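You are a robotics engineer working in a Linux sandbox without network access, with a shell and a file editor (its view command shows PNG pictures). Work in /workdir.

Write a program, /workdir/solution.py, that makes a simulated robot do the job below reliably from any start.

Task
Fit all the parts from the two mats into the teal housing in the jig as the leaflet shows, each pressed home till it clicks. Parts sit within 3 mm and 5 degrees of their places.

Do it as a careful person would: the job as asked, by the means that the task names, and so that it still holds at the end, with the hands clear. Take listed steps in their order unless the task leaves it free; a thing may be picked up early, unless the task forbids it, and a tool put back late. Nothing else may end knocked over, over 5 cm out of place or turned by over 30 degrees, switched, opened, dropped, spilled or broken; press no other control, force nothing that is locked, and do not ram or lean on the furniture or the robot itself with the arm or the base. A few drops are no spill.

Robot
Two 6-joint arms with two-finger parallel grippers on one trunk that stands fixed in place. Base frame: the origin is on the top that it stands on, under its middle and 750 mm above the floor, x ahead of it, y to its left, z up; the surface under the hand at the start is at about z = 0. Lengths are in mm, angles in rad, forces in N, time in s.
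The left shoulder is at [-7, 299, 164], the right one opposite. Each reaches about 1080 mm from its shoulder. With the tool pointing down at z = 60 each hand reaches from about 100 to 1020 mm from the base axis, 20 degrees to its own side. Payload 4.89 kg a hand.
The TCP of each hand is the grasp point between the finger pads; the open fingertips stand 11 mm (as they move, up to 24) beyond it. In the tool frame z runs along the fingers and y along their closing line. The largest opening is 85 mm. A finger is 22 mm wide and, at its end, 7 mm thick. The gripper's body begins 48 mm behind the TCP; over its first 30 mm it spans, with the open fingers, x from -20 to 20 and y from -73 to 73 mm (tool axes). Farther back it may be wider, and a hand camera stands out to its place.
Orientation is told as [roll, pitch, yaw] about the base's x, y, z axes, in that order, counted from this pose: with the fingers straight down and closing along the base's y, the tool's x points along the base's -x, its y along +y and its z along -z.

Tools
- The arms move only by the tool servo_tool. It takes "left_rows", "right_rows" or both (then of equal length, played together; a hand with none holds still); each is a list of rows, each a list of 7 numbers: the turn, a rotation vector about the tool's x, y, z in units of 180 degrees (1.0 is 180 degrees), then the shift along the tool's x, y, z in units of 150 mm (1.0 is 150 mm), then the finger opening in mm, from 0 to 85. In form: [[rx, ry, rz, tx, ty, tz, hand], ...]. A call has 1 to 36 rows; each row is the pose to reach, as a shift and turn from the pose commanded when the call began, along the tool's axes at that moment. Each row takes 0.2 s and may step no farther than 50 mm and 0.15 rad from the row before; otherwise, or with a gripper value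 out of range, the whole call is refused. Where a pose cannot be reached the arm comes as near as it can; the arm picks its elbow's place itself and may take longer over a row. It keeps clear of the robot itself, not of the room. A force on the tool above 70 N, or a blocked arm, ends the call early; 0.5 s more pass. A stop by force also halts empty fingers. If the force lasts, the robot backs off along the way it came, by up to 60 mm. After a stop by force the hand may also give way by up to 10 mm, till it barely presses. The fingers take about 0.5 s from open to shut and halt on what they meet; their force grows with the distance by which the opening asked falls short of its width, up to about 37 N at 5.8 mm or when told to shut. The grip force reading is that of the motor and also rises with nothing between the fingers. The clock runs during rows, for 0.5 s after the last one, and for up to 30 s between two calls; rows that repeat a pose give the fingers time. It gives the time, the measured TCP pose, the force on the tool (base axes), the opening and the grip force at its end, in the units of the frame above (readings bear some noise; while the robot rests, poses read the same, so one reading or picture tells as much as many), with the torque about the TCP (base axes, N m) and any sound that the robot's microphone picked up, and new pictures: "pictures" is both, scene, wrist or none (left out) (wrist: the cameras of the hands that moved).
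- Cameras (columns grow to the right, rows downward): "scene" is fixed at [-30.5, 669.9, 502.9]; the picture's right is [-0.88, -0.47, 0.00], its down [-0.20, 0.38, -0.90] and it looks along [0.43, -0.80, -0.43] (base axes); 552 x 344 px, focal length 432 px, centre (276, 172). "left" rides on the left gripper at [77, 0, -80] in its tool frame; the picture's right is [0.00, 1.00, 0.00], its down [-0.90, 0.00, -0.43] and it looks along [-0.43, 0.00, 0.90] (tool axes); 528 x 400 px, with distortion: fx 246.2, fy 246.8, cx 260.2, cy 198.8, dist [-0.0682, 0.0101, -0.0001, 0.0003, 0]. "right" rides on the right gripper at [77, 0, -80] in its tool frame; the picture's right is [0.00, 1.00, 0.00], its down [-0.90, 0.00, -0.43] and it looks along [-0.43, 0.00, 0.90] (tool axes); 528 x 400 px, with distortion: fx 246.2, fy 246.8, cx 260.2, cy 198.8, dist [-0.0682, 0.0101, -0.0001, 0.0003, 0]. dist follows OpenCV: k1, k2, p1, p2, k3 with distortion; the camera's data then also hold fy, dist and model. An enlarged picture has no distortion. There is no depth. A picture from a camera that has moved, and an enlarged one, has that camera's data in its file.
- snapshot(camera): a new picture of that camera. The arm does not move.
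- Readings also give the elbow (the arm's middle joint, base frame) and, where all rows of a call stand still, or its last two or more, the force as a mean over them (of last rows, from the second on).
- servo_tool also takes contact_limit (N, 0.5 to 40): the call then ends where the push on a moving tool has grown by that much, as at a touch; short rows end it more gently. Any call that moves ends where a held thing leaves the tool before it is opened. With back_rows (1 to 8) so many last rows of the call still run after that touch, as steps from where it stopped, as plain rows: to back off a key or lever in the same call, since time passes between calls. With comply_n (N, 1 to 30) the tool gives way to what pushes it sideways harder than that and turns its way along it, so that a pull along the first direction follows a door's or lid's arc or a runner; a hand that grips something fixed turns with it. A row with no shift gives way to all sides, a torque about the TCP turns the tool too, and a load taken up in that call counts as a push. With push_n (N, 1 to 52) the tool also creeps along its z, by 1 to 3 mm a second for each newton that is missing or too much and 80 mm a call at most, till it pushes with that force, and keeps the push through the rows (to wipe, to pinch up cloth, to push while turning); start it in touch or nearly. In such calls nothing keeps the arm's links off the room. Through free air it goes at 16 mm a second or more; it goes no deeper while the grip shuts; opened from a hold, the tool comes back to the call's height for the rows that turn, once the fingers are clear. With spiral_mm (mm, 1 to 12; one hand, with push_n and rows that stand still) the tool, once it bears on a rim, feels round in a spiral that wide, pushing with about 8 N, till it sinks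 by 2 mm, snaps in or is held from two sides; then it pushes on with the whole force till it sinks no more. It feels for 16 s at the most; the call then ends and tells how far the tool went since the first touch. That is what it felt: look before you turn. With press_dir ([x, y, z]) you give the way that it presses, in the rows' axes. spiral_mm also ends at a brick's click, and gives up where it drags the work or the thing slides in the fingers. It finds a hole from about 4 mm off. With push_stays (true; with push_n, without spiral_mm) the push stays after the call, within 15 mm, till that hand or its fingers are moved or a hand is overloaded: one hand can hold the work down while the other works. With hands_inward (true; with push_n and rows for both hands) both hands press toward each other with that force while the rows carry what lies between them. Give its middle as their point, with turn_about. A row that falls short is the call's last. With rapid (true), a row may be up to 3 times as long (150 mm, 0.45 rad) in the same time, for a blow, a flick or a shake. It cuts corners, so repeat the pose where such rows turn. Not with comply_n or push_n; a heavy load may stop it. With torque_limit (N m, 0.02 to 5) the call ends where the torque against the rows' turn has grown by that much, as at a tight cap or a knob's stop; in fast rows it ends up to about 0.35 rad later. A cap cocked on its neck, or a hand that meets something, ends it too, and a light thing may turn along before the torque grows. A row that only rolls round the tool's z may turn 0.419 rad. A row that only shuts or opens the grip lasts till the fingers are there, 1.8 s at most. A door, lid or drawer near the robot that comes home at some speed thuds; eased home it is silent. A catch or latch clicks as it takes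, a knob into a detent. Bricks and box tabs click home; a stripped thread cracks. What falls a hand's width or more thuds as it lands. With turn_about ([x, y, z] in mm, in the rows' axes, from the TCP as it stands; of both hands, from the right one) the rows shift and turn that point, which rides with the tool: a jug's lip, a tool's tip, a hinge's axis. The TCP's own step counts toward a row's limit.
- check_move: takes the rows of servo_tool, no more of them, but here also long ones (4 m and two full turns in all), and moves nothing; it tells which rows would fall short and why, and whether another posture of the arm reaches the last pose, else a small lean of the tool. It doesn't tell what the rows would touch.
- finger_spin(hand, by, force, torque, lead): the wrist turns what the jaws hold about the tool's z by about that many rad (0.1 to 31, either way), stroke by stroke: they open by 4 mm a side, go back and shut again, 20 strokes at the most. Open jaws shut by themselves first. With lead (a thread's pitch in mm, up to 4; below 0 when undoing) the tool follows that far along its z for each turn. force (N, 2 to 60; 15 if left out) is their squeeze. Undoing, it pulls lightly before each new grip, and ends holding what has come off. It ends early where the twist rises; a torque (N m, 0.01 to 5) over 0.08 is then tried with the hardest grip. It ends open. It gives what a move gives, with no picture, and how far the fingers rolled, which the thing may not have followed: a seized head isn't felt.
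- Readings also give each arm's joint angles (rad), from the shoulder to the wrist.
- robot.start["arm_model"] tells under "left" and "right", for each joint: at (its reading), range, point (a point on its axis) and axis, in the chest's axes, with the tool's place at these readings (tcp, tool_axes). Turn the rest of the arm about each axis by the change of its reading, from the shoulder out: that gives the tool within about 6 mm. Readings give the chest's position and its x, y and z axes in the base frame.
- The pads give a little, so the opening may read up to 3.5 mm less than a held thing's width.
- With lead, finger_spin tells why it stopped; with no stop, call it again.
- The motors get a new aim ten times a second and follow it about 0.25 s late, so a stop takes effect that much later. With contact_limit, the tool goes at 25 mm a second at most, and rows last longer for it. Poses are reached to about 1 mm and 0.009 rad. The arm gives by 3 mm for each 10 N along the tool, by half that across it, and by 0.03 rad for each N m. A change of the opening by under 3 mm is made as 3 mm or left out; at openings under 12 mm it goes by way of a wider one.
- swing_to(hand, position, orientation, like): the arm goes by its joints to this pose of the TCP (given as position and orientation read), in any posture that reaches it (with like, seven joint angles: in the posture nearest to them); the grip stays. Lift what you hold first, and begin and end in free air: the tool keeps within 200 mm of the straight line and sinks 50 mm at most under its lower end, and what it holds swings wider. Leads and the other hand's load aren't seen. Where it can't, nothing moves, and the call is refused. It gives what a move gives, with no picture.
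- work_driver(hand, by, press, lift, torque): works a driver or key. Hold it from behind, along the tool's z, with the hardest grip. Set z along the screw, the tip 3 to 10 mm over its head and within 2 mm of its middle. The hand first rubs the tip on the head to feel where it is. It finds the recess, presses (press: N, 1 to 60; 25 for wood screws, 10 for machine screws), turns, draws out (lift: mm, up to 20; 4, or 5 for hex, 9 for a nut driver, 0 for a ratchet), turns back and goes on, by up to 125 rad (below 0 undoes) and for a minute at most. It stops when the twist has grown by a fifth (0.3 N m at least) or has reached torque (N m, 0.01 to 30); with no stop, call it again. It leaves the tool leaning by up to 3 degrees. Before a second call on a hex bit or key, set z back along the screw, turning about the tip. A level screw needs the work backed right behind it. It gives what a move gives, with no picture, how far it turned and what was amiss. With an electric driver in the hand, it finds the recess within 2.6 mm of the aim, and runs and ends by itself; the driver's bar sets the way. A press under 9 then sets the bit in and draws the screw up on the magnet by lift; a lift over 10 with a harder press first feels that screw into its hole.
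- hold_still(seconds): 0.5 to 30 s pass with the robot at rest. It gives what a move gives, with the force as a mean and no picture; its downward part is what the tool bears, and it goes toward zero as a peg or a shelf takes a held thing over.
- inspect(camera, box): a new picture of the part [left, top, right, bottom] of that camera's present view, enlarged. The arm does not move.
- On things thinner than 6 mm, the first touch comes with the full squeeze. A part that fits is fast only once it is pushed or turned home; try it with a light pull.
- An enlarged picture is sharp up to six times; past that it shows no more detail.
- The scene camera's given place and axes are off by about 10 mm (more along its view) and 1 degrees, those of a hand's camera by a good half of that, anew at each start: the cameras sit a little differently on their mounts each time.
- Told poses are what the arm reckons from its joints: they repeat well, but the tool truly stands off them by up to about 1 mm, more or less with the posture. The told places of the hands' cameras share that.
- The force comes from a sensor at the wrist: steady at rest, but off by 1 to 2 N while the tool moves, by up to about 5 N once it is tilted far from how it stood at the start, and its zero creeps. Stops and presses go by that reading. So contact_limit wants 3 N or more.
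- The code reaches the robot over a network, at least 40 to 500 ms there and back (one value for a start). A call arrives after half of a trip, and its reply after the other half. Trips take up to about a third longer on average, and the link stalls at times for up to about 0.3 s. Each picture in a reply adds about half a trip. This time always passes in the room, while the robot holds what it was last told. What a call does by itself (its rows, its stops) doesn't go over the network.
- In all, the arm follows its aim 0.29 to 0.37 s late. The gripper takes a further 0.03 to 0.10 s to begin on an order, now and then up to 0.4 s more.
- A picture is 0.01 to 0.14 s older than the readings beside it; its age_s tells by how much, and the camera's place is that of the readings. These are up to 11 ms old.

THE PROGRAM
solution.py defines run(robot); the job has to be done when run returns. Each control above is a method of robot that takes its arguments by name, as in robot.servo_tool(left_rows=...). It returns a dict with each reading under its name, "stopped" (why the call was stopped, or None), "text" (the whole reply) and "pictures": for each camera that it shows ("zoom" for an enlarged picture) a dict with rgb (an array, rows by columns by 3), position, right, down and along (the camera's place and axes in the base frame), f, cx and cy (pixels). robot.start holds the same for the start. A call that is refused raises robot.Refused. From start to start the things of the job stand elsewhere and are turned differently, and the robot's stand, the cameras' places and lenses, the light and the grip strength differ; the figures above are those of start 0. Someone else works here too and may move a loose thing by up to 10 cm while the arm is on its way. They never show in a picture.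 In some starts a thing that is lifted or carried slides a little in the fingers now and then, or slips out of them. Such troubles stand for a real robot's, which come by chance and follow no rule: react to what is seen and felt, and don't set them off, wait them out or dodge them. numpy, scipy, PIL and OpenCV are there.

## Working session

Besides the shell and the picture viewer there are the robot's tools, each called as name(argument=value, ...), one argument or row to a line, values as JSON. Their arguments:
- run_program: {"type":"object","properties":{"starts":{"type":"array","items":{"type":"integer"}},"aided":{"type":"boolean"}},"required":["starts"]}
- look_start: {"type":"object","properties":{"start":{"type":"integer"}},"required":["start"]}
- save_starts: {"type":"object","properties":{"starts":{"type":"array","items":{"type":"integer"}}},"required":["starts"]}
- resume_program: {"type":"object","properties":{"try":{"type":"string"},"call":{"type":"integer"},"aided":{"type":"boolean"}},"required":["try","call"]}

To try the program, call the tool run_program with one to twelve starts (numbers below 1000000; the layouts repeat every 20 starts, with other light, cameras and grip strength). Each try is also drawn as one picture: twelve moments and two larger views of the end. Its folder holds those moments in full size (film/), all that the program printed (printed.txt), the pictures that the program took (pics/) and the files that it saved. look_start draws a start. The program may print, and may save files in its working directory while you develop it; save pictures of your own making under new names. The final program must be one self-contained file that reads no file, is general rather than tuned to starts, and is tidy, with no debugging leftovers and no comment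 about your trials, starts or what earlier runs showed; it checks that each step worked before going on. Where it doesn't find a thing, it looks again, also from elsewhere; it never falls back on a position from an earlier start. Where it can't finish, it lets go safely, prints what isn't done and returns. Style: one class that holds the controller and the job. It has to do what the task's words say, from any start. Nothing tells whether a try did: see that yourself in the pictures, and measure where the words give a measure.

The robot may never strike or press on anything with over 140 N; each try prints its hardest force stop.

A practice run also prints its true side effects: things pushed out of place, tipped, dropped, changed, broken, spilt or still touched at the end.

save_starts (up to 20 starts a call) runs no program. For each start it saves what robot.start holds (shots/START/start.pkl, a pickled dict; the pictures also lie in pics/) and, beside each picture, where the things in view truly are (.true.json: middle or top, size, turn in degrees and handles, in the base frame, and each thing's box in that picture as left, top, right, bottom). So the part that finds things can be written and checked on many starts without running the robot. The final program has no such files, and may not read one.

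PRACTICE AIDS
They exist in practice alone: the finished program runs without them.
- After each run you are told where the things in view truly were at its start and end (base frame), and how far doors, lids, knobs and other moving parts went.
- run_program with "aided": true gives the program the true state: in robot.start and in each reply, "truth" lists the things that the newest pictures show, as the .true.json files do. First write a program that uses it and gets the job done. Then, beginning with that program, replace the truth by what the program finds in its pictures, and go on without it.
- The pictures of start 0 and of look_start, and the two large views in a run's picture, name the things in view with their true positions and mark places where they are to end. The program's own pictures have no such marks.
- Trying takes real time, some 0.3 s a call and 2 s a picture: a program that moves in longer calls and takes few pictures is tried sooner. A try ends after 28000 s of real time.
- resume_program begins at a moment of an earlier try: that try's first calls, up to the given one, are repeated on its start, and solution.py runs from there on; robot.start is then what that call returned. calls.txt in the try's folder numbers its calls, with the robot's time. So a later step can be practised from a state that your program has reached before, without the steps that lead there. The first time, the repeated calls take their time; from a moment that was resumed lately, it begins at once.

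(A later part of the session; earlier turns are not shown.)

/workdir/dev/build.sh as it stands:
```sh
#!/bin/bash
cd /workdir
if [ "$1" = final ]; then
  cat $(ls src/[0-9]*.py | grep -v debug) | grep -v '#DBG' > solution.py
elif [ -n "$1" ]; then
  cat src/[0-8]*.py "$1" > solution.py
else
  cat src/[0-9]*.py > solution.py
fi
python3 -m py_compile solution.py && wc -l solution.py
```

run_program(
  starts=[72,73,74,75,76,77,78,79,80,81,82,83],
)

```text
start 72: the program ran to its end; ended at 1241 s after 882 calls; force stops 0; side effects: none; picture: runs/054_start72/film.png
truly, at the start (base frame, mm): main camera middle [460.0, 100.0, 15.0], turned -82.0 degrees; wide-angle camera middle [452.0, 153.0, 14.0], turned -82.0 degrees; earpiece speaker middle [444.0, 205.0, 14.0], turned -82.0 degrees; selfie camera middle [438.0, 252.0, 14.0], turned -82.0 degrees; headphone socket middle [360.0, 243.0, 14.0], turned -82.0 degrees; mainboard middle [429.0, -213.0, 13.0], turned -77.0 degrees; battery pack middle [371.0, 97.0, 14.0], turned -82.0 degrees; side key module middle [353.0, -263.0, 13.0], turned -77.0 degrees; aerial module middle [363.0, -310.0, 13.0], turned -77.0 degrees; buzzer motor middle [269.0, 129.0, 13.0], turned -82.0 degrees; loudspeaker middle [277.0, 73.0, 14.0], turned -82.0 degrees; card reader middle [444.0, -279.0, 12.0], turned -77.0 degrees; shield can middle [456.0, -332.0, 12.0], turned -77.0 degrees; charging coil middle [369.0, 182.0, 12.0], turned -82.0 degrees; link board middle [332.0, -219.0, 12.0], turned -77.0 degrees; long cover plate middle [258.0, 206.0, 12.0], turned -82.0 degrees
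truly, at the end (base frame, mm): main camera middle [375.0, -46.0, 15.0], turned -90.0 degrees; wide-angle camera middle [354.0, -46.0, 15.0], turned -90.0 degrees; earpiece speaker middle [380.0, -69.0, 14.0], turned -90.0 degrees; selfie camera middle [380.0, -87.0, 14.0], turned -90.0 degrees; mainboard middle [354.0, -81.0, 13.0], turned -91.0 degrees; battery pack middle [301.0, -62.0, 14.0], turned -90.0 degrees; aerial module middle [281.0, -98.0, 13.0], turned -90.0 degrees; buzzer motor middle [255.0, -45.0, 14.0], turned -92.0 degrees; loudspeaker middle [239.0, -48.0, 14.0], turned -91.0 degrees; charging board middle [245.0, -85.0, 14.0], turned -91.0 degrees; card reader middle [354.0, -69.0, 17.0], turned -90.0 degrees; shield can middle [354.0, -86.0, 17.0], turned -90.0 degrees; charging coil middle [303.0, -62.0, 18.0], turned -90.0 degrees; link board middle [301.0, -98.0, 17.0], turned -91.0 degrees; short cover plate middle [378.0, -80.0, 18.0], turned -91.0 degrees; long cover plate middle [239.0, -70.0, 18.0], turned -89.0 degrees
A part slipped out of the fingers.
The mainboard is not home yet; looking for it again.
All parts clicked home.

start 73: the program ran to its end; ended at 1180 s after 863 calls; force stops 0; side effects: none; picture: runs/054_start73/film.png
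truly, at the start (base frame, mm): main camera middle [423.0, 274.0, 15.0], turned -57.0 degrees; wide-angle camera middle [393.0, 319.0, 14.0], turned -57.0 degrees; earpiece speaker middle [365.0, 363.0, 14.0], turned -57.0 degrees; selfie camera middle [339.0, 403.0, 14.0], turned -57.0 degrees; mainboard middle [358.0, -122.0, 13.0], turned -69.0 degrees; battery pack middle [344.0, 234.0, 14.0], turned -57.0 degrees; side key module middle [289.0, -183.0, 13.0], turned -69.0 degrees; aerial module middle [306.0, -227.0, 13.0], turned -69.0 degrees; buzzer motor middle [238.0, 220.0, 13.0], turned -57.0 degrees; loudspeaker middle [269.0, 173.0, 14.0], turned -57.0 degrees; charging board middle [180.0, -189.0, 14.0], turned -69.0 degrees; card reader middle [382.0, -186.0, 12.0], turned -69.0 degrees; shield can middle [401.0, -236.0, 12.0], turned -69.0 degrees; charging coil middle [306.0, 310.0, 12.0], turned -57.0 degrees; link board middle [262.0, -141.0, 12.0], turned -69.0 degrees; short cover plate middle [215.0, -264.0, 12.0], turned -69.0 degrees
truly, at the end (base frame, mm): main camera middle [375.0, 54.0, 15.0], turned -90.0 degrees; wide-angle camera middle [354.0, 54.0, 15.0], turned -90.0 degrees; earpiece speaker middle [380.0, 31.0, 14.0], turned -90.0 degrees; selfie camera middle [379.0, 13.0, 14.0], turned -91.0 degrees; mainboard middle [354.0, 19.0, 13.0], turned -90.0 degrees; battery pack middle [300.0, 38.0, 14.0], turned -90.0 degrees; aerial module middle [280.0, 2.0, 13.0], turned -90.0 degrees; buzzer motor middle [255.0, 55.0, 14.0], turned -90.0 degrees; loudspeaker middle [239.0, 52.0, 14.0], turned -90.0 degrees; charging board middle [245.0, 15.0, 14.0], turned -90.0 degrees; card reader middle [354.0, 31.0, 17.0], turned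 -90.0 degrees; shield can middle [354.0, 14.0, 17.0], turned -92.0 degrees; charging coil middle [302.0, 38.0, 18.0], turned -90.0 degrees; link board middle [300.0, 2.0, 17.0], turned -90.0 degrees; short cover plate middle [378.0, 20.0, 18.0], turned -90.0 degrees; long cover plate middle [239.0, 30.0, 18.0], turned -90.0 degrees
All parts clicked home.

start 74: the program ran to its end; ended at 1184 s after 872 calls; force stops 0; side effects: none; picture: runs/054_start74/film.png
truly, at the start (base frame, mm): main camera middle [397.0, 174.0, 15.0], turned -102.0 degrees; wide-angle camera middle [408.0, 227.0, 14.0], turned -102.0 degrees; earpiece speaker middle [419.0, 278.0, 14.0], turned -102.0 degrees; selfie camera middle [429.0, 325.0, 14.0], turned -102.0 degrees; headphone socket middle [353.0, 343.0, 14.0], turned -102.0 degrees; mainboard middle [429.0, -198.0, 13.0], turned -113.0 degrees; battery pack middle [313.0, 202.0, 14.0], turned -102.0 degrees; side key module middle [337.0, -193.0, 13.0], turned -113.0 degrees; aerial module middle [318.0, -237.0, 13.0], turned -113.0 degrees; buzzer motor middle [229.0, 267.0, 13.0], turned -102.0 degrees; loudspeaker middle [217.0, 212.0, 14.0], turned -102.0 degrees; charging board middle [255.0, -122.0, 14.0], turned -113.0 degrees; charging coil middle [340.0, 283.0, 12.0], turned -102.0 degrees; link board middle [347.0, -145.0, 12.0], turned -113.0 degrees; short cover plate middle [228.0, -200.0, 12.0], turned -113.0 degrees; long cover plate middle [245.0, 344.0, 12.0], turned -102.0 degrees
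truly, at the end (base frame, mm): main camera middle [375.0, 54.0, 15.0], turned -90.0 degrees; wide-angle camera middle [354.0, 54.0, 15.0], turned -90.0 degrees; earpiece speaker middle [380.0, 31.0, 14.0], turned -90.0 degrees; selfie camera middle [380.0, 14.0, 14.0], turned -91.0 degrees; mainboard middle [354.0, 19.0, 13.0], turned -90.0 degrees; battery pack middle [301.0, 38.0, 14.0], turned -90.0 degrees; aerial module middle [281.0, 3.0, 13.0], turned -91.0 degrees; buzzer motor middle [255.0, 55.0, 14.0], turned -90.0 degrees; loudspeaker middle [239.0, 53.0, 14.0], turned -89.0 degrees; charging board middle [245.0, 16.0, 14.0], turned -90.0 degrees; charging coil middle [303.0, 38.0, 18.0], turned -90.0 degrees; link board middle [301.0, 3.0, 17.0], turned -90.0 degrees; long cover plate middle [239.0, 30.0, 18.0], turned -90.0 degrees
All parts clicked home.

start 75: the program ran to its end; ended at 1312 s after 2305 calls; force stops 0; side effects: none; picture: runs/054_start75/film.png
truly, at the start (base frame, mm): main camera middle [294.0, 672.0, 15.0], turned -104.0 degrees; wide-angle camera middle [308.0, 724.0, 14.0], turned -104.0 degrees; earpiece speaker middle [321.0, 774.0, 14.0], turned -104.0 degrees; selfie camera middle [333.0, 821.0, 14.0], turned -104.0 degrees; headphone socket middle [258.0, 842.0, 14.0], turned -104.0 degrees; mainboard middle [342.0, 360.0, 13.0], turned -81.0 degrees; battery pack middle [211.0, 703.0, 14.0], turned -104.0 degrees; side key module middle [261.0, 315.0, 13.0], turned -81.0 degrees; aerial module middle [269.0, 268.0, 13.0], turned -81.0 degrees; buzzer motor middle [130.0, 772.0, 13.0], turned -104.0 degrees; loudspeaker middle [116.0, 718.0, 14.0], turned -104.0 degrees; charging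 board middle [154.0, 331.0, 14.0], turned -81.0 degrees; card reader middle [352.0, 292.0, 12.0], turned -81.0 degrees; shield can middle [360.0, 239.0, 12.0], turned -81.0 degrees; charging coil middle [242.0, 782.0, 12.0], turned -104.0 degrees; link board middle [244.0, 361.0, 12.0], turned -81.0 degrees
truly, at the end (base frame, mm): main camera middle [375.0, 554.0, 15.0], turned -90.0 degrees; wide-angle camera middle [354.0, 554.0, 15.0], turned -90.0 degrees; earpiece speaker middle [380.0, 531.0, 14.0], turned -90.0 degrees; selfie camera middle [380.0, 514.0, 14.0], turned -90.0 degrees; headphone socket middle [378.0, 501.0, 14.0], turned -92.0 degrees; mainboard middle [354.0, 519.0, 13.0], turned -90.0 degrees; battery pack middle [301.0, 538.0, 14.0], turned -90.0 degrees; aerial module middle [281.0, 502.0, 13.0], turned -91.0 degrees; buzzer motor middle [255.0, 555.0, 14.0], turned -90.0 degrees; loudspeaker middle [239.0, 553.0, 14.0], turned -90.0 degrees; charging board middle [245.0, 516.0, 14.0], turned -90.0 degrees; card reader middle [354.0, 531.0, 17.0], turned -90.0 degrees; charging coil middle [303.0, 538.0, 18.0], turned -90.0 degrees; link board middle [301.0, 503.0, 17.0], turned -91.0 degrees; short cover plate middle [378.0, 520.0, 18.0], turned -90.0 degrees; long cover plate middle [239.0, 530.0, 18.0], turned -90.0 degrees
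The charging board is not home yet; looking for it again.
The charging board is not home yet; looking for it again.
All parts clicked home.

start 76: the program ran to its end; ended at 1443 s after 844 calls; force stops 0; side effects: none; picture: runs/054_start76/film.png
truly, at the start (base frame, mm): main camera middle [342.0, 151.0, 15.0], turned -101.0 degrees; wide-angle camera middle [352.0, 205.0, 14.0], turned -101.0 degrees; earpiece speaker middle [362.0, 256.0, 14.0], turned -101.0 degrees; mainboard middle [447.0, -170.0, 13.0], turned -100.0 degrees; battery pack middle [258.0, 178.0, 14.0], turned -101.0 degrees; side key module middle [357.0, -186.0, 13.0], turned -100.0 degrees; aerial module middle [348.0, -233.0, 13.0], turned -100.0 degrees; loudspeaker middle [161.0, 186.0, 14.0], turned -101.0 degrees; charging board middle [261.0, -135.0, 14.0], turned -100.0 degrees; card reader middle [435.0, -237.0, 12.0], turned -100.0 degrees; shield can middle [425.0, -290.0, 12.0], turned -100.0 degrees; charging coil middle [283.0, 258.0, 12.0], turned -101.0 degrees; link board middle [356.0, -137.0, 12.0], turned -100.0 degrees; short cover plate middle [252.0, -217.0, 12.0], turned -100.0 degrees; long cover plate middle [186.0, 317.0, 12.0], turned -101.0 degrees; leaflet middle [614.0, 30.0, 133.0], turned -90.0 degrees
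truly, at the end (base frame, mm): main camera middle [375.0, 54.0, 15.0], turned -90.0 degrees; wide-angle camera middle [354.0, 54.0, 15.0], turned -90.0 degrees; mainboard middle [354.0, 19.0, 13.0], turned -90.0 degrees; battery pack middle [301.0, 38.0, 14.0], turned -90.0 degrees; aerial module middle [281.0, 2.0, 13.0], turned -90.0 degrees; buzzer motor middle [255.0, 55.0, 14.0], turned -90.0 degrees; loudspeaker middle [239.0, 52.0, 14.0], turned -90.0 degrees; charging board middle [245.0, 15.0, 14.0], turned -90.0 degrees; card reader middle [354.0, 31.0, 17.0], turned -89.0 degrees; shield can middle [354.0, 15.0, 17.0], turned -89.0 degrees; charging coil middle [303.0, 38.0, 18.0], turned -90.0 degrees; link board middle [301.0, 3.0, 17.0], turned -91.0 degrees; short cover plate middle [378.0, 20.0, 18.0], turned -91.0 degrees; long cover plate middle [239.0, 30.0, 18.0], turned -90.0 degrees
All parts clicked home.

start 77: the program ran to its end; ended at 1230 s after 865 calls; force stops 0; side effects: none; picture: runs/054_start77/film.png
truly, at the start (base frame, mm): main camera middle [421.0, 119.0, 15.0], turned -85.0 degrees; wide-angle camera middle [416.0, 173.0, 14.0], turned -85.0 degrees; earpiece speaker middle [411.0, 225.0, 14.0], turned -85.0 degrees; selfie camera middle [407.0, 272.0, 14.0], turned -85.0 degrees; mainboard middle [403.0, -232.0, 13.0], turned -84.0 degrees; battery pack middle [333.0, 121.0, 14.0], turned -85.0 degrees; side key module middle [321.0, -273.0, 13.0], turned -84.0 degrees; aerial module middle [326.0, -321.0, 13.0], turned -84.0 degrees; loudspeaker middle [238.0, 102.0, 14.0], turned -85.0 degrees; charging board middle [214.0, -252.0, 14.0], turned -84.0 degrees; card reader middle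 [410.0, -300.0, 12.0], turned -84.0 degrees; shield can middle [415.0, -354.0, 12.0], turned -84.0 degrees; charging coil middle [335.0, 205.0, 12.0], turned -85.0 degrees; link board middle [306.0, -226.0, 12.0], turned -84.0 degrees; short cover plate middle [228.0, -333.0, 12.0], turned -84.0 degrees; long cover plate middle [225.0, 235.0, 12.0], turned -85.0 degrees
truly, at the end (base frame, mm): main camera middle [375.0, -46.0, 15.0], turned -90.0 degrees; wide-angle camera middle [354.0, -46.0, 15.0], turned -91.0 degrees; earpiece speaker middle [380.0, -69.0, 14.0], turned -90.0 degrees; selfie camera middle [379.0, -86.0, 14.0], turned -90.0 degrees; mainboard middle [354.0, -81.0, 13.0], turned -90.0 degrees; battery pack middle [300.0, -62.0, 14.0], turned -90.0 degrees; aerial module middle [280.0, -97.0, 13.0], turned -91.0 degrees; buzzer motor middle [255.0, -45.0, 14.0], turned -90.0 degrees; loudspeaker middle [239.0, -47.0, 14.0], turned -90.0 degrees; charging board middle [245.0, -84.0, 14.0], turned -90.0 degrees; card reader middle [354.0, -69.0, 17.0], turned -89.0 degrees; shield can middle [354.0, -85.0, 17.0], turned -90.0 degrees; charging coil middle [302.0, -62.0, 18.0], turned -90.0 degrees; link board middle [300.0, -97.0, 17.0], turned -90.0 degrees; short cover plate middle [377.0, -80.0, 18.0], turned -90.0 degrees; long cover plate middle [238.0, -70.0, 18.0], turned -90.0 degrees
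All parts clicked home.

start 78: the program ran to its end; ended at 1272 s after 953 calls; force stops 0; side effects: none; picture: runs/054_start78/film.png
truly, at the start (base frame, mm): main camera middle [396.0, 124.0, 15.0], turned -92.0 degrees; wide-angle camera middle [398.0, 178.0, 14.0], turned -92.0 degrees; earpiece speaker middle [400.0, 230.0, 14.0], turned -92.0 degrees; selfie camera middle [402.0, 278.0, 14.0], turned -92.0 degrees; mainboard middle [424.0, -185.0, 13.0], turned -85.0 degrees; battery pack middle [308.0, 137.0, 14.0], turned -92.0 degrees; side key module middle [341.0, -224.0, 13.0], turned -85.0 degrees; aerial module middle [345.0, -272.0, 13.0], turned -85.0 degrees; buzzer motor middle [214.0, 187.0, 13.0], turned -92.0 degrees; loudspeaker middle [212.0, 132.0, 14.0], turned -92.0 degrees; charging board middle [235.0, -201.0, 14.0], turned -85.0 degrees; card reader middle [429.0, -253.0, 12.0], turned -85.0 degrees; shield can middle [434.0, -307.0, 12.0], turned -85.0 degrees; charging coil middle [322.0, 221.0, 12.0], turned -92.0 degrees; link board middle [327.0, -177.0, 12.0], turned -85.0 degrees; short cover plate middle [247.0, -282.0, 12.0], turned -85.0 degrees
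truly, at the end (base frame, mm): main camera middle [375.0, 4.0, 15.0], turned -91.0 degrees; wide-angle camera middle [354.0, 4.0, 15.0], turned -92.0 degrees; earpiece speaker middle [380.0, -19.0, 14.0], turned -90.0 degrees; selfie camera middle [380.0, -37.0, 14.0], turned -90.0 degrees; mainboard middle [354.0, -31.0, 13.0], turned -91.0 degrees; battery pack middle [301.0, -12.0, 14.0], turned -90.0 degrees; aerial module middle [281.0, -48.0, 13.0], turned -90.0 degrees; buzzer motor middle [255.0, 5.0, 14.0], turned -90.0 degrees; loudspeaker middle [239.0, 2.0, 14.0], turned -89.0 degrees; charging board middle [245.0, -35.0, 14.0], turned -89.0 degrees; card reader middle [354.0, -19.0, 17.0], turned -90.0 degrees; shield can middle [354.0, -36.0, 17.0], turned -91.0 degrees; charging coil middle [303.0, -12.0, 18.0], turned -90.0 degrees; link board middle [301.0, -48.0, 17.0], turned -90.0 degrees; short cover plate middle [378.0, -30.0, 18.0], turned -89.0 degrees; long cover plate middle [239.0, -20.0, 18.0], turned -90.0 degrees
All parts clicked home.

start 79: the program ran to its end; ended at 1197 s after 879 calls; force stops 0; side effects: none; picture: runs/054_start79/film.png
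truly, at the start (base frame, mm): main camera middle [380.0, 192.0, 15.0], turned -82.0 degrees; wide-angle camera middle [372.0, 245.0, 14.0], turned -82.0 degrees; earpiece speaker middle [365.0, 297.0, 14.0], turned -82.0 degrees; selfie camera middle [359.0, 345.0, 14.0], turned -82.0 degrees; headphone socket middle [281.0, 336.0, 14.0], turned -82.0 degrees; mainboard middle [294.0, -105.0, 13.0], turned -62.0 degrees; battery pack middle [291.0, 190.0, 14.0], turned -82.0 degrees; side key module middle [233.0, -173.0, 13.0], turned -62.0 degrees; aerial module middle [255.0, -216.0, 13.0], turned -62.0 degrees; buzzer motor middle [190.0, 223.0, 13.0], turned -82.0 degrees; loudspeaker middle [197.0, 167.0, 14.0], turned -82.0 degrees; card reader middle [326.0, -166.0, 12.0], turned -62.0 degrees; shield can middle [351.0, -213.0, 12.0], turned -62.0 degrees; charging coil middle [290.0, 275.0, 12.0], turned -82.0 degrees; link board middle [202.0, -135.0, 12.0], turned -62.0 degrees; long cover plate middle [179.0, 300.0, 12.0], turned -82.0 degrees
truly, at the end (base frame, mm): main camera middle [375.0, 54.0, 15.0], turned -90.0 degrees; wide-angle camera middle [354.0, 54.0, 15.0], turned -90.0 degrees; earpiece speaker middle [380.0, 31.0, 14.0], turned -89.0 degrees; selfie camera middle [380.0, 14.0, 14.0], turned -90.0 degrees; mainboard middle [354.0, 19.0, 13.0], turned -90.0 degrees; battery pack middle [301.0, 38.0, 14.0], turned -90.0 degrees; aerial module middle [281.0, 3.0, 13.0], turned -90.0 degrees; buzzer motor middle [255.0, 55.0, 14.0], turned -90.0 degrees; loudspeaker middle [239.0, 53.0, 14.0], turned -91.0 degrees; charging board middle [245.0, 16.0, 14.0], turned -90.0 degrees; card reader middle [354.0, 31.0, 17.0], turned -90.0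 degrees; shield can middle [354.0, 15.0, 17.0], turned -90.0 degrees; charging coil middle [303.0, 38.0, 18.0], turned -90.0 degrees; link board middle [301.0, 3.0, 17.0], turned -89.0 degrees; short cover plate middle [378.0, 20.0, 18.0], turned -90.0 degrees; long cover plate middle [239.0, 30.0, 18.0], turned -90.0 degrees
A part slipped out of the fingers.
The short cover is not home yet; looking for it again.
All parts clicked home.

start 80: the program ran to its end; ended at 1164 s after 836 calls; force stops 0; side effects: none; picture: runs/054_start80/film.png
truly, at the start (base frame, mm): main camera middle [362.0, 87.0, 15.0], turned -91.0 degrees; wide-angle camera middle [362.0, 141.0, 14.0], turned -91.0 degrees; earpiece speaker middle [363.0, 193.0, 14.0], turned -91.0 degrees; selfie camera middle [363.0, 241.0, 14.0], turned -91.0 degrees; mainboard middle [388.0, -229.0, 13.0], turned -88.0 degrees; battery pack middle [274.0, 98.0, 14.0], turned -91.0 degrees; side key module middle [304.0, -264.0, 13.0], turned -88.0 degrees; aerial module middle [306.0, -312.0, 13.0], turned -88.0 degrees; charging board middle [198.0, -237.0, 14.0], turned -88.0 degrees; card reader middle [391.0, -296.0, 12.0], turned -88.0 degrees; shield can middle [393.0, -350.0, 12.0], turned -88.0 degrees; charging coil middle [285.0, 182.0, 12.0], turned -91.0 degrees; link board middle [292.0, -217.0, 12.0], turned -88.0 degrees; short cover plate middle [208.0, -318.0, 12.0], turned -88.0 degrees; leaflet middle [614.0, -70.0, 133.0], turned -90.0 degrees; scuffed housing middle [473.0, -70.0, 5.0], turned 3.0 degrees
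truly, at the end (base frame, mm): main camera middle [375.0, -46.0, 15.0], turned -90.0 degrees; wide-angle camera middle [354.0, -46.0, 15.0], turned -90.0 degrees; earpiece speaker middle [380.0, -69.0, 14.0], turned -90.0 degrees; selfie camera middle [380.0, -87.0, 14.0], turned -90.0 degrees; mainboard middle [354.0, -81.0, 13.0], turned -91.0 degrees; battery pack middle [301.0, -62.0, 14.0], turned -90.0 degrees; aerial module middle [281.0, -98.0, 13.0], turned -90.0 degrees; buzzer motor middle [255.0, -45.0, 14.0], turned -90.0 degrees; loudspeaker middle [239.0, -48.0, 14.0], turned -90.0 degrees; charging board middle [245.0, -85.0, 14.0], turned -91.0 degrees; card reader middle [355.0, -69.0, 17.0], turned -90.0 degrees; shield can middle [354.0, -86.0, 17.0], turned -91.0 degrees; charging coil middle [303.0, -62.0, 18.0], turned -90.0 degrees; link board middle [301.0, -98.0, 17.0], turned -91.0 degrees; long cover plate middle [239.0, -70.0, 18.0], turned -89.0 degrees
All parts clicked home.

start 81: the program ran to its end; ended at 1179 s after 850 calls; force stops 0; side effects: none; picture: runs/054_start81/film.png
truly, at the start (base frame, mm): main camera middle [416.0, 91.0, 15.0], turned -92.0 degrees; wide-angle camera middle [418.0, 145.0, 14.0], turned -92.0 degrees; earpiece speaker middle [419.0, 197.0, 14.0], turned -92.0 degrees; selfie camera middle [421.0, 245.0, 14.0], turned -92.0 degrees; headphone socket middle [343.0, 249.0, 14.0], turned -92.0 degrees; mainboard middle [416.0, -244.0, 13.0], turned -89.0 degrees; battery pack middle [328.0, 104.0, 14.0], turned -92.0 degrees; side key module middle [331.0, -279.0, 13.0], turned -89.0 degrees; aerial module middle [332.0, -327.0, 13.0], turned -89.0 degrees; buzzer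 motor middle [234.0, 153.0, 13.0], turned -92.0 degrees; loudspeaker middle [232.0, 97.0, 14.0], turned -92.0 degrees; charging board middle [226.0, -249.0, 14.0], turned -89.0 degrees; card reader middle [418.0, -312.0, 12.0], turned -89.0 degrees; shield can middle [419.0, -366.0, 12.0], turned -89.0 degrees; charging coil middle [341.0, 188.0, 12.0], turned -92.0 degrees; link board middle [320.0, -231.0, 12.0], turned -89.0 degrees
truly, at the end (base frame, mm): main camera middle [375.0, -46.0, 15.0], turned -90.0 degrees; wide-angle camera middle [354.0, -46.0, 15.0], turned -90.0 degrees; earpiece speaker middle [380.0, -69.0, 14.0], turned -90.0 degrees; selfie camera middle [380.0, -86.0, 14.0], turned -90.0 degrees; mainboard middle [354.0, -81.0, 13.0], turned -90.0 degrees; battery pack middle [301.0, -62.0, 14.0], turned -90.0 degrees; aerial module middle [281.0, -98.0, 13.0], turned -90.0 degrees; buzzer motor middle [255.0, -45.0, 14.0], turned -90.0 degrees; loudspeaker middle [239.0, -47.0, 14.0], turned -90.0 degrees; charging board middle [245.0, -84.0, 14.0], turned -90.0 degrees; card reader middle [354.0, -69.0, 17.0], turned -90.0 degrees; shield can middle [354.0, -85.0, 17.0], turned -92.0 degrees; charging coil middle [303.0, -62.0, 18.0], turned -90.0 degrees; link board middle [301.0, -97.0, 17.0], turned -90.0 degrees; short cover plate middle [378.0, -80.0, 18.0], turned -90.0 degrees; long cover plate middle [239.0, -70.0, 18.0], turned -90.0 degrees
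All parts clicked home.

start 82: the program ran to its end; ended at 1208 s after 837 calls; force stops 1, the hardest at 70 N; side effects: none; picture: runs/054_start82/film.png
truly, at the start (base frame, mm): main camera middle [414.0, 160.0, 15.0], turned -80.0 degrees; wide-angle camera middle [405.0, 213.0, 14.0], turned -80.0 degrees; earpiece speaker middle [396.0, 265.0, 14.0], turned -80.0 degrees; selfie camera middle [388.0, 312.0, 14.0], turned -80.0 degrees; headphone socket middle [311.0, 301.0, 14.0], turned -80.0 degrees; mainboard middle [351.0, -163.0, 13.0], turned -82.0 degrees; battery pack middle [325.0, 155.0, 14.0], turned -80.0 degrees; side key module middle [270.0, -206.0, 13.0], turned -82.0 degrees; aerial module middle [276.0, -254.0, 13.0], turned -82.0 degrees; buzzer motor middle [223.0, 185.0, 13.0], turned -80.0 degrees; loudspeaker middle [232.0, 130.0, 14.0], turned -80.0 degrees; charging board middle [163.0, -188.0, 14.0], turned -82.0 degrees; card reader middle [360.0, -231.0, 12.0], turned -82.0 degrees; charging coil middle [321.0, 240.0, 12.0], turned -80.0 degrees; link board middle [254.0, -160.0, 12.0], turned -82.0 degrees; short cover plate middle [180.0, -269.0, 12.0], turned -82.0 degrees
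truly, at the end (base frame, mm): main camera middle [375.0, 4.0, 15.0], turned -88.0 degrees; wide-angle camera middle [354.0, 4.0, 15.0], turned -90.0 degrees; earpiece speaker middle [380.0, -19.0, 14.0], turned -90.0 degrees; selfie camera middle [380.0, -36.0, 14.0], turned -90.0 degrees; mainboard middle [354.0, -31.0, 13.0], turned -90.0 degrees; battery pack middle [301.0, -12.0, 14.0], turned -90.0 degrees; aerial module middle [281.0, -48.0, 13.0], turned -90.0 degrees; buzzer motor middle [255.0, 5.0, 14.0], turned -88.0 degrees; loudspeaker middle [239.0, 2.0, 14.0], turned -91.0 degrees; charging board middle [245.0, -35.0, 14.0], turned -90.0 degrees; card reader middle [354.0, -19.0, 17.0], turned -90.0 degrees; shield can middle [354.0, -35.0, 17.0], turned -90.0 degrees; charging coil middle [303.0, -12.0, 18.0], turned -90.0 degrees; link board middle [301.0, -48.0, 17.0], turned -90.0 degrees; short cover plate middle [378.0, -30.0, 18.0], turned -90.0 degrees; long cover plate middle [239.0, -20.0, 18.0], turned -90.0 degrees
All parts clicked home.

start 83: the program ran to its end; ended at 1169 s after 859 calls; force stops 0; side effects: none; picture: runs/054_start83/film.png
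truly, at the start (base frame, mm): main camera middle [390.0, 18.0, 15.0], turned -95.0 degrees; wide-angle camera middle [395.0, 71.0, 14.0], turned -95.0 degrees; earpiece speaker middle [400.0, 123.0, 14.0], turned -95.0 degrees; selfie camera middle [404.0, 171.0, 14.0], turned -95.0 degrees; headphone socket middle [327.0, 180.0, 14.0], turned -95.0 degrees; mainboard middle [386.0, -297.0, 13.0], turned -100.0 degrees; battery pack middle [303.0, 36.0, 14.0], turned -95.0 degrees; side key module middle [296.0, -313.0, 13.0], turned -100.0 degrees; aerial module middle [287.0, -361.0, 13.0], turned -100.0 degrees; buzzer motor middle [212.0, 90.0, 13.0], turned -95.0 degrees; loudspeaker middle [207.0, 35.0, 14.0], turned -95.0 degrees; charging board middle [199.0, -264.0, 14.0], turned -100.0 degrees; card reader middle [374.0, -364.0, 12.0], turned -100.0 degrees; shield can middle [365.0, -417.0, 12.0], turned -100.0 degrees; charging coil middle [321.0, 118.0, 12.0], turned -95.0 degrees; link board middle [295.0, -264.0, 12.0], turned -100.0 degrees
truly, at the end (base frame, mm): main camera middle [375.0, -96.0, 15.0], turned -89.0 degrees; wide-angle camera middle [354.0, -96.0, 15.0], turned -90.0 degrees; earpiece speaker middle [380.0, -119.0, 14.0], turned -90.0 degrees; selfie camera middle [380.0, -137.0, 14.0], turned -90.0 degrees; headphone socket middle [378.0, -149.0, 14.0], turned -91.0 degrees; mainboard middle [354.0, -131.0, 13.0], turned -90.0 degrees; battery pack middle [301.0, -112.0, 14.0], turned -90.0 degrees; side key module middle [319.0, -148.0, 13.0], turned -90.0 degrees; aerial module middle [281.0, -148.0, 13.0], turned -90.0 degrees; buzzer motor middle [255.0, -95.0, 14.0], turned -90.0 degrees; loudspeaker middle [239.0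, -98.0, 14.0], turned -90.0 degrees; charging board middle [245.0, -135.0, 14.0], turned -90.0 degrees; card reader middle [354.0, -119.0, 17.0], turned -90.0 degrees; shield can middle [354.0, -136.0, 17.0], turned -89.0 degrees; charging coil middle [303.0, -112.0, 18.0], turned -90.0 degrees; link board middle [301.0, -148.0, 17.0], turned -91.0 degrees
All parts clicked home.
```

View /workdir/runs/054_start82/film.png

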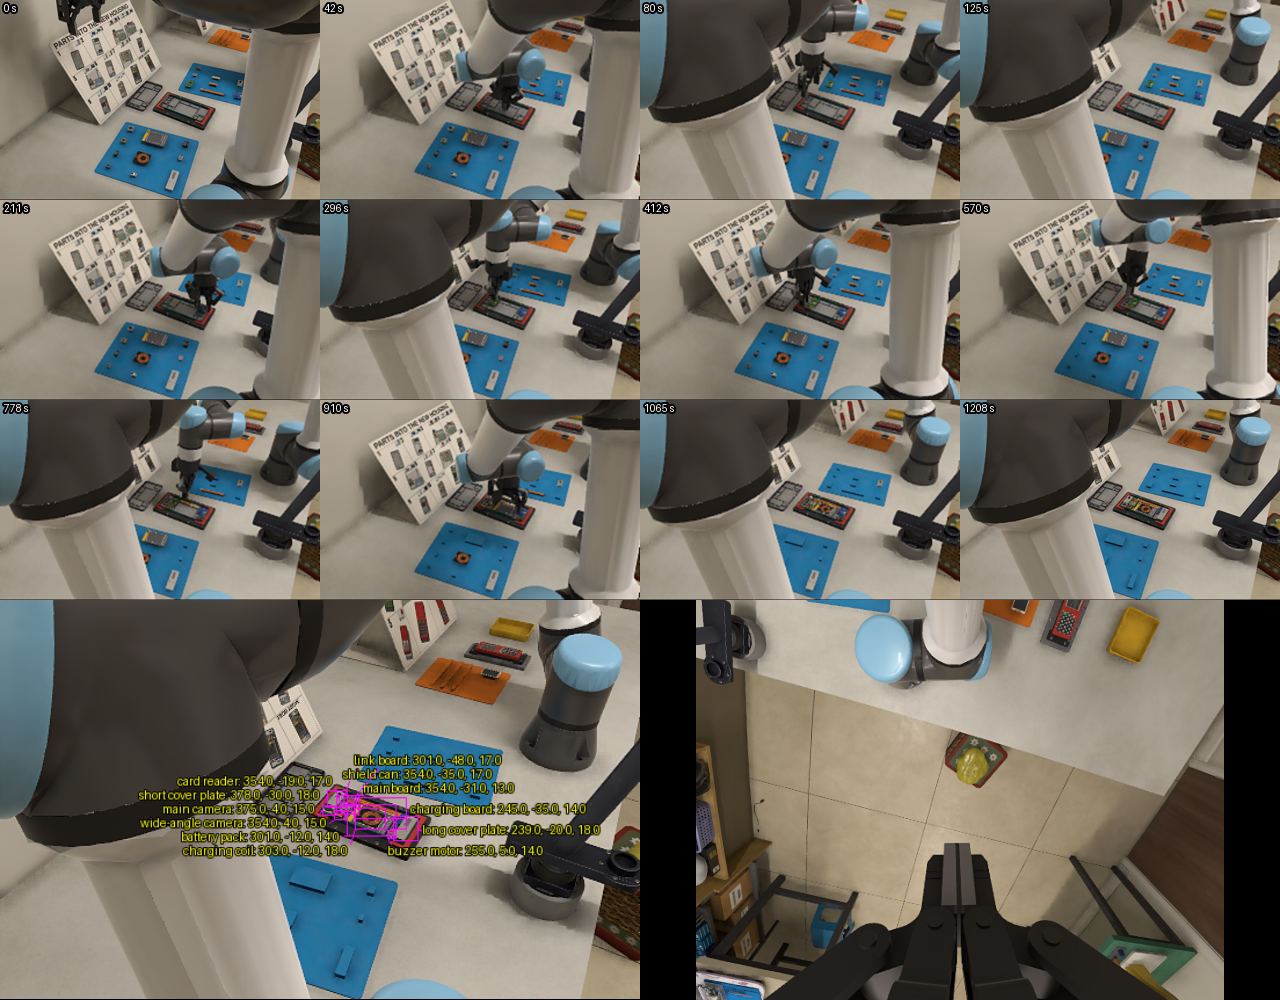

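```bash
cd /workdir; cat runs/054_start82/printed.txt; grep -vE '^[0-9]+ [0-9.]+ s (servo_tool|check_move|inspect)$' runs/054_start82/calls.txt | head; ls runs/054_start82/pics | wc -l; ls runs/054_start82/film; grep -l '70 N\|above 70\|overload' runs/0[345]*/log.txt 2>/dev/null | head -20
```

```text
All parts clicked home.
250
00_0s.png
01_42s.png
02_80s.png
03_125s.png
04_211s.png
05_296s.png
06_412s.png
07_570s.png
08_778s.png
09_910s.png
10_1065s.png
11_1208s.png
runs/031_start20/log.txt
runs/035_start4/log.txt
runs/037_start10/log.txt
runs/037_start2/log.txt
runs/037_start5/log.txt
runs/037_start9/log.txt
runs/039_start44/log.txt
runs/039_start59/log.txt
runs/040_start5/log.txt
runs/040_start8/log.txt
runs/040_start9/log.txt
```

```bash
cd /workdir; for f in $(grep -l '70 N\|above 70\|overload' runs/0[345]*/log.txt); do echo "## $f"; grep -B3 -m1 '70 N\|above 70\|overload' $f | cut -c1-200; done | head -70; dev/build.sh
```

```text
## runs/031_start20/log.txt
  short by -0.06 1.20
  grip 44.10 13.10 [-1.2, 0.1, 1.5]
  inhand #102 c682 0.67 [-1.05  0.69 -0.7 ] deg[0.8 0.4 0.1]
  lower 2.70 None
## runs/035_start4/log.txt
  bite 3.81 False -1.00
  grip 14.70 19.40 [-0.1, -0.5, -0.3]
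  inhand #101 c525 0.84 [ 0.75  1.21 -0.03] deg[ 0.7 -0.5 -0. ]
  lower 7.70 None
## runs/037_start10/log.txt
  bite 3.81 True 0.10
  grip 34.00 19.80 [-1.5, -0.8, 3.4] c2058
  inhand #256 c2062 0.72 [0.51 0.47 0.01] deg[-2.   1.8 -0.3]
  lower 5.70 None
## runs/037_start2/log.txt
  bite 2.43 True 0.80
  grip 9.90 18.10 [-0.8, -1.8, 0.4] c578
  inhand #118 c582 0.67 [ 0.65 -1.86  0.43] deg[-1.7 -0.5 -0.1]
  lower 6.70 None
## runs/037_start5/log.txt
  bite 4.59 False 1.10
  grip 16.00 19.20 [0.0, -0.2, 1.0] c963
  inhand #226 c967 0.66 [ 0.41 -0.21  0.79] deg[ 1.   1.8 -0.1]
  lower 9.70 None
## runs/037_start9/log.txt
  bite 4.18 True 1.50
  grip 26.10 12.80 [0.5, -1.3, 2.7] c194
  inhand #50 c198 0.87 [-0.59 -1.37 -1.32] deg[-0.3  0.1 -0.1]
  lower 7.70 None
## runs/039_start44/log.txt
  bite 3.79 False 0.60
  grip 34.00 17.20 [-0.3, -0.3, 0.6] c511
  inhand #83 c515 0.65 [ 0.22 -0.15 -0.19] deg[ 2.1 -0.4 -0.7]
  lower 5.70 None
## runs/039_start59/log.txt
  bite 3.56 False -0.50
  grip 33.20 13.60 [0.1, -0.1, -0.3] c503
  inhand #81 c507 0.81 [0.41 0.68 1.35] deg[ 0.5 -4.6  0. ]
  lower 4.70 None
## runs/040_start5/log.txt
  bite 3.71 False -0.10
  grip 25.90 16.50 [0.2, 0.5, 0.2] c163
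  inhand #38 c167 0.90 [0.04 0.9  0.39] deg[-0.1 -1.9 -0.1]
  lower 9.70 None
## runs/040_start8/log.txt
  bite 3.69 False 0.30
  grip 10.00 24.60 [-0.6, 0.0, 0.1] c452
  inhand #68 c456 0.61 [-0.98 -0.66 -0.13] deg[ 0.3 -0.4 -0.4]
  lower 7.70 None
## runs/040_start9/log.txt
  bite 3.66 False -0.90
  grip 16.00 13.30 [1.0, 0.0, -0.9] c590
  inhand #77 c594 0.69 [0.54 0.22 0.01] deg[0.6 0.8 0.2]
  lower 7.70 None
1459 solution.py
```

run_program(
  starts=[82,75],
)

```text
start 82: the program ran to its end; ended at 1185 s after 814 calls; force stops 0; side effects: none; picture: runs/055_start82/film.png
truly, at the start (base frame, mm): main camera middle [414.0, 160.0, 15.0], turned -80.0 degrees; wide-angle camera middle [405.0, 213.0, 14.0], turned -80.0 degrees; earpiece speaker middle [396.0, 265.0, 14.0], turned -80.0 degrees; selfie camera middle [388.0, 312.0, 14.0], turned -80.0 degrees; headphone socket middle [311.0, 301.0, 14.0], turned -80.0 degrees; mainboard middle [351.0, -163.0, 13.0], turned -82.0 degrees; battery pack middle [325.0, 155.0, 14.0], turned -80.0 degrees; side key module middle [270.0, -206.0, 13.0], turned -82.0 degrees; aerial module middle [276.0, -254.0, 13.0], turned -82.0 degrees; buzzer motor middle [223.0, 185.0, 13.0], turned -80.0 degrees; loudspeaker middle [232.0, 130.0, 14.0], turned -80.0 degrees; charging board middle [163.0, -188.0, 14.0], turned -82.0 degrees; card reader middle [360.0, -231.0, 12.0], turned -82.0 degrees; charging coil middle [321.0, 240.0, 12.0], turned -80.0 degrees; link board middle [254.0, -160.0, 12.0], turned -82.0 degrees; short cover plate middle [180.0, -269.0, 12.0], turned -82.0 degrees
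truly, at the end (base frame, mm): main camera middle [375.0, 4.0, 15.0], turned -90.0 degrees; wide-angle camera middle [354.0, 4.0, 15.0], turned -90.0 degrees; earpiece speaker middle [380.0, -19.0, 14.0], turned -90.0 degrees; selfie camera middle [380.0, -37.0, 14.0], turned -90.0 degrees; mainboard middle [354.0, -31.0, 13.0], turned -89.0 degrees; battery pack middle [301.0, -12.0, 14.0], turned -90.0 degrees; aerial module middle [281.0, -48.0, 13.0], turned -90.0 degrees; buzzer motor middle [255.0, 5.0, 14.0], turned -90.0 degrees; loudspeaker middle [239.0, 2.0, 14.0], turned -90.0 degrees; charging board middle [245.0, -35.0, 14.0], turned -90.0 degrees; card reader middle [354.0, -19.0, 17.0], turned -88.0 degrees; shield can middle [354.0, -36.0, 17.0], turned -90.0 degrees; charging coil middle [303.0, -12.0, 18.0], turned -90.0 degrees; link board middle [301.0, -48.0, 17.0], turned -90.0 degrees; short cover plate middle [378.0, -30.0, 18.0], turned -91.0 degrees; long cover plate middle [239.0, -20.0, 18.0], turned -90.0 degrees
All parts clicked home.

start 75: the program ran to its end; ended at 1404 s after 3143 calls; force stops 0; side effects: none; picture: runs/055_start75/film.png
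truly, at the start (base frame, mm): main camera middle [294.0, 672.0, 15.0], turned -104.0 degrees; wide-angle camera middle [308.0, 724.0, 14.0], turned -104.0 degrees; earpiece speaker middle [321.0, 774.0, 14.0], turned -104.0 degrees; selfie camera middle [333.0, 821.0, 14.0], turned -104.0 degrees; headphone socket middle [258.0, 842.0, 14.0], turned -104.0 degrees; mainboard middle [342.0, 360.0, 13.0], turned -81.0 degrees; battery pack middle [211.0, 703.0, 14.0], turned -104.0 degrees; side key module middle [261.0, 315.0, 13.0], turned -81.0 degrees; aerial module middle [269.0, 268.0, 13.0], turned -81.0 degrees; buzzer motor middle [130.0, 772.0, 13.0], turned -104.0 degrees; loudspeaker middle [116.0, 718.0, 14.0], turned -104.0 degrees; charging board middle [154.0, 331.0, 14.0], turned -81.0 degrees; card reader middle [352.0, 292.0, 12.0], turned -81.0 degrees; shield can middle [360.0, 239.0, 12.0], turned -81.0 degrees; charging coil middle [242.0, 782.0, 12.0], turned -104.0 degrees; link board middle [244.0, 361.0, 12.0], turned -81.0 degrees
truly, at the end (base frame, mm): main camera middle [375.0, 554.0, 15.0], turned -90.0 degrees; wide-angle camera middle [354.0, 554.0, 15.0], turned -90.0 degrees; earpiece speaker middle [380.0, 531.0, 14.0], turned -92.0 degrees; selfie camera middle [380.0, 514.0, 14.0], turned -89.0 degrees; headphone socket middle [378.0, 501.0, 14.0], turned -89.0 degrees; mainboard middle [354.0, 519.0, 13.0], turned -90.0 degrees; battery pack middle [301.0, 538.0, 14.0], turned -90.0 degrees; aerial module middle [281.0, 503.0, 13.0], turned -90.0 degrees; buzzer motor middle [255.0, 555.0, 14.0], turned -89.0 degrees; loudspeaker middle [239.0, 553.0, 14.0], turned -90.0 degrees; charging board middle [245.0, 516.0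, 14.0], turned -90.0 degrees; card reader middle [354.0, 531.0, 17.0], turned -90.0 degrees; charging coil middle [303.0, 538.0, 18.0], turned -90.0 degrees; link board middle [301.0, 503.0, 17.0], turned -93.0 degrees; short cover plate middle [378.0, 520.0, 18.0], turned -91.0 degrees; long cover plate middle [239.0, 530.0, 18.0], turned -89.0 degrees
The charging board is not home yet; looking for it again.
The charging board is not home yet; looking for it again.
The charging board is not home yet; looking for it again.
All parts clicked home.
```

```bash
cd /workdir; ls runs/054_start82/pics | head -6; cat > dev/pat.py <<'EOF'
import sys,json,glob
for run in sys.argv[1:]:
    L=[l.split() for l in open('/workdir/runs/%s/calls.txt'%run)]
    t0=0; line=''; n=0; first=1
    print('##',run)
    for c,t,_,name in L:
        t=float(t); d=t-t0; t0=t
        if name=='inspect':
            n+=1
            if int(c)>95: print('%4s #%d %s'%(first,n,line))
            line=''; first=int(c)+1
        elif name=='check_move': line+='.'
        else: line+=' %.1f'%d
EOF
python3 dev/pat.py 054_start82 | awk 'length>14' | cut -c1-170
```

```text
000_left.json
000_left.png
000_right.json
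000_right.png
000_scene.json
000_scene.png
  97 #31  1.1 7.6 5.3. 5.6
 103 #32  2.1.. 3.2
 108 #33  1.4 2.4 1.2 1.6 1.8. 2.8
 116 #34  1.1 1.8 2.2 2.2 2.3 1.4. 1.6
 125 #35 . 3.8 1.5 1.2 1.2 1.2 1.2 1.2 1.3 2.0. 1.4
 138 #36  1.6 8.0 1.5 5.3. 4.5
 145 #37  2.1.. 3.6
 150 #38  1.2 2.5 1.2 1.6 1.8. 2.4
 158 #39  1.1 1.8 2.0. 1.6
 164 #40 . 3.4 1.6 1.9 2.6 1.6. 1.5
 173 #41 . 1.6 1.4 1.2 1.4 1.2 1.2 1.2 1.2 1.3 1.2 1.2 1.8. 1.4
 189 #42  1.6 8.1 2.8 5.2. 4.4
 196 #43  1.9.. 3.4
 201 #44  1.4 2.0 1.4 1.2 2.2 1.2 1.6 1.6. 3.2
 212 #45  1.1 1.9 2.2 2.2 2.2 2.2 1.6. 1.6
 222 #46 . 1.7 1.4 2.2 1.2 1.3 1.2 1.2 1.3 1.8. 1.4
 238 #48  2.1.. 3.6
 243 #49  1.4 2.0 1.1 1.6 1.6. 2.8
 251 #50  1.2 1.8 2.2 1.6. 1.7
 258 #51 . 1.6 1.4 1.2 1.2 1.3 1.2 1.2 1.2 1.2 1.2 1.3 1.2 2.0. 1.4
 278 #53  2.0.. 3.3
 283 #54  1.3 2.0 2.2 1.2 1.7 1.6. 4.0
 292 #55  1.2 1.8 2.3 1.6. 1.6
 299 #56 . 1.8 1.4 1.2 1.3 1.2 1.2 1.2 1.8. 1.7
 314 #58  1.9.. 3.6
 319 #59  1.3 2.0 2.2 1.2 1.6 1.6. 4.8
 328 #60  1.1 1.9 2.1 2.3 2.2 2.2 1.6. 1.6
 338 #61 . 2.0 1.5 1.2 1.2 1.2 1.2 1.2 1.4 1.8. 1.8
 354 #63  1.8.. 1.4
 359 #64  1.2 2.1 2.2 1.2 1.6 1.6. 5.4
 368 #65  1.1 1.9 1.4. 1.6
 374 #66 . 4.0 1.4 1.3 1.2 1.2 1.2 1.2 2.0. 1.6
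 389 #68  2.0.. 1.4
 394 #69  1.3 2.2 2.2 1.3 1.2 1.6 1.8. 3.2
 404 #70  1.1 1.8 2.2 1.7. 1.6
 411 #71 . 1.7 1.5 2.2 1.2 1.3 1.2 1.2 1.2 1.3 1.2 1.2 1.8. 1.4
 430 #73  1.9.. 1.4
 435 #74  1.2 2.0 1.2 1.7 1.7. 2.5
 443 #75  1.2 1.8 1.6. 1.7
 449 #76 . 1.6 1.4 1.2 1.3 1.2 1.2 1.2 1.2 1.2 1.2 1.8. 1.4
 464 #77  1.6 8.1 1.4 5.2. 4.1
 471 #78  2.0.. 3.7
 476 #79  1.4 2.4 1.2 1.2 1.3 1.6 1.8. 3.4
 486 #80  1.2 1.8 1.4. 1.6
 492 #81 . 3.6 1.4 1.2 1.3 1.2 1.2 1.2 1.9. 1.4
 507 #83  2.0.. 3.6
 512 #84  1.4 2.4 2.3 1.2 1.6 1.8. 3.0
 521 #85  1.2 1.8 2.2 1.4. 1.6
 528 #86 . 3.6 1.5 1.2 1.2 1.2 1.2 1.2 1.8. 1.4
 543 #88  1.9.. 1.4
 548 #89  1.3 2.4 2.3 1.2 1.2 1.6 1.8. 3.9
 558 #90  1.2 1.8 1.2 1.2 1.2 1.6. 1.6
 567 #91 . 1.6 1.4 2.2 1.2 1.3 1.2 1.2 1.3 1.2 2.0. 1.4
 584 #93  2.0.. 1.5
 589 #94  1.3 2.4 1.0 1.6 1.9. 3.4
 597 #95  1.2 1.8 1.7. 1.7
 603 #96 . 1.6 1.4 2.2 1.3 1.2 1.2 1.8. 1.4
 614 #97  1.6 8.0 1.5 5.2. 4.0
 621 #98  2.1.. 3.2
 626 #99  1.4 3.0 1.2 1.2 1.6 2.1. 2.9
 635 #100  1.2 1.8 1.2 1.2 1.5. 1.6
 643 #101 . 1.6 1.4 1.3 1.2 1.2 1.2 1.2 1.3 1.2 1.8. 1.5
 657 #102 . 2.4
 660 #103  2.2.. 1.4
 665 #104  1.4 2.6 2.2 1.3 1.2 1.6 2.0. 3.8
 675 #105  1.1 1.8 1.2 1.2 1.6. 1.6
 683 #106 . 1.6 1.6 1.8 2.0 1.6. 1.4
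 692 #107 . 1.6 1.4 1.2 1.2 1.3 1.2 1.3 1.2 1.2 1.8. 1.5
 706 #108  1.6 8.0 1.7 5.2. 3.8
 713 #109  1.8.. 1.4
 718 #110  1.3 2.5 2.2 1.2 1.8 1.8. 2.4
 727 #111  1.1 1.8 2.2 2.3 2.2 1.6. 1.6
 736 #112 . 1.6 1.6 1.2 1.2 1.3 1.2 1.2 1.2 1.8. 1.4
 749 #113  1.4 8.0 1.0 5.4. 6.4
 756 #114  2.0.. 3.3
 761 #115  1.4 2.6 1.3 1.2 1.6 1.9. 4.2
 770 #116  1.2 1.8 1.2 1.7. 1.7
 777 #117 . 1.6 1.4 1.3 1.2 1.2 1.2 1.2 1.2 1.3 1.8. 1.4
 791 #118  1.5 8.0 2.1 5.2. 6.4
 798 #119  2.0.. 1.5
 803 #120  1.4 3.0 2.2 1.3 1.4 2.1. 4.2
 812 #121  1.2 1.8 2.2 2.2 1.6. 1.6
 820 #122 . 3.6 1.4 2.2 2.2 1.2 1.2 1.3 1.2 1.2 1.3 2.0. 1.4
```

```bash
cd /workdir; grep -hE '^    ! c' runs/0[345]*/log.txt | sed -E 's/c[0-9]+//; s/row [0-9]+//; s/(left|right) hand//' | cut -c1-90 | sort | uniq -c | sort -rn | head -12; grep -h press runs/055_start82/log.txt | cut -c1-170
```

```text
   2423     !   {'head pan, tilt': '[0.098, 1.114]'}
    668     !  stopped in  (): the force on the tool changed by as much as {}
    411     !  stopped in  (): the force on the tool changed by as much as  {}
     91     !  stopped in  (): the held thing left the tool; the commanded  {}
     75     !  stopped in  (): the force on the tool changed by as much as w {}
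     45     !  stopped in  (): the held thing left the tool; the commanded p {}
     40     !  stopped in  (): the force on the tool changed by as much as  {'head pan, tilt': '[0
     35     !   {'head pan, tilt': '[0.098, 1.114]', 'heard': 'snap'}
     28     !  stopped in  (): the force on the tool changed by as much as {'head pan, tilt': '[0.
      6     !  stopped in  (): the held thing left the tool; the commanded  {'head pan, tilt': '[0
      3     !  stopped in  (): the held thing left the tool; the commanded {}
      3     !  stopped in  (): the force on the tool passed its limit at 70 {}
  press 2.1:-0 1.2:1 0.9:5 0.7:8 0.5:10 -0.6:12snap c132
  press 2.6:0 1.5:3 1.4:5 1.2:8 1.0:14 0.7:16 0.6:19 0.4:24 -0.5:24snap c177
  press 2.1:0 1.4:3 1.3:5 0.1:8snap c217
  press 2.4:0 1.5:3 1.4:5 1.2:11 1.2:13 1.1:15 0.9:20 -0.0:21snap c255
  press 2.1:0 1.4:2 1.1:5 0.9:7 0.0:9snap c291
  press 2.5:0 1.5:2 1.3:5 1.1:8 -0.1:11snap c328
  press 2.3:0 1.8:2 1.4:5 0.5:9snap c364
  press 2.3:0 1.0:0 0.6:5 0.5:8 -0.5:8snap c400
  press 2.7:1 1.4:2 1.1:6 1.0:8 -0.3:9snap c436
  press 2.0:-0 1.6:2 1.4:5 1.2:8 0.2:12snap c480
  press 1.9:0 1.5:3 1.4:5 1.1:11 0.9:14 0.0:14snap c516
  press 1.9:0 1.4:1 1.1:5 1.0:8 0.7:12 -0.3:13snap c558
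  press 2.3:-0 1.1:2 -0.0:3snap c593
  press 2.0:-0 1.4:0 1.2:5 1.1:7 0.7:10 0.5:15 -0.2:16snap c637
  press 2.1:0 1.3:0 1.0:5 0.9:8 -0.2:9snap c678
  press 2.3:0 1.4:1 1.1:5 1.0:8 0.7:10 -0.2:13snap c719
  press 1.9:-0 1.6:2 1.4:5 1.3:10 1.1:12 0.9:14 0.1:18snap c765
  press 2.7:0 1.6:2 1.4:6 1.2:8 0.7:14 -0.0:15snap c807
```

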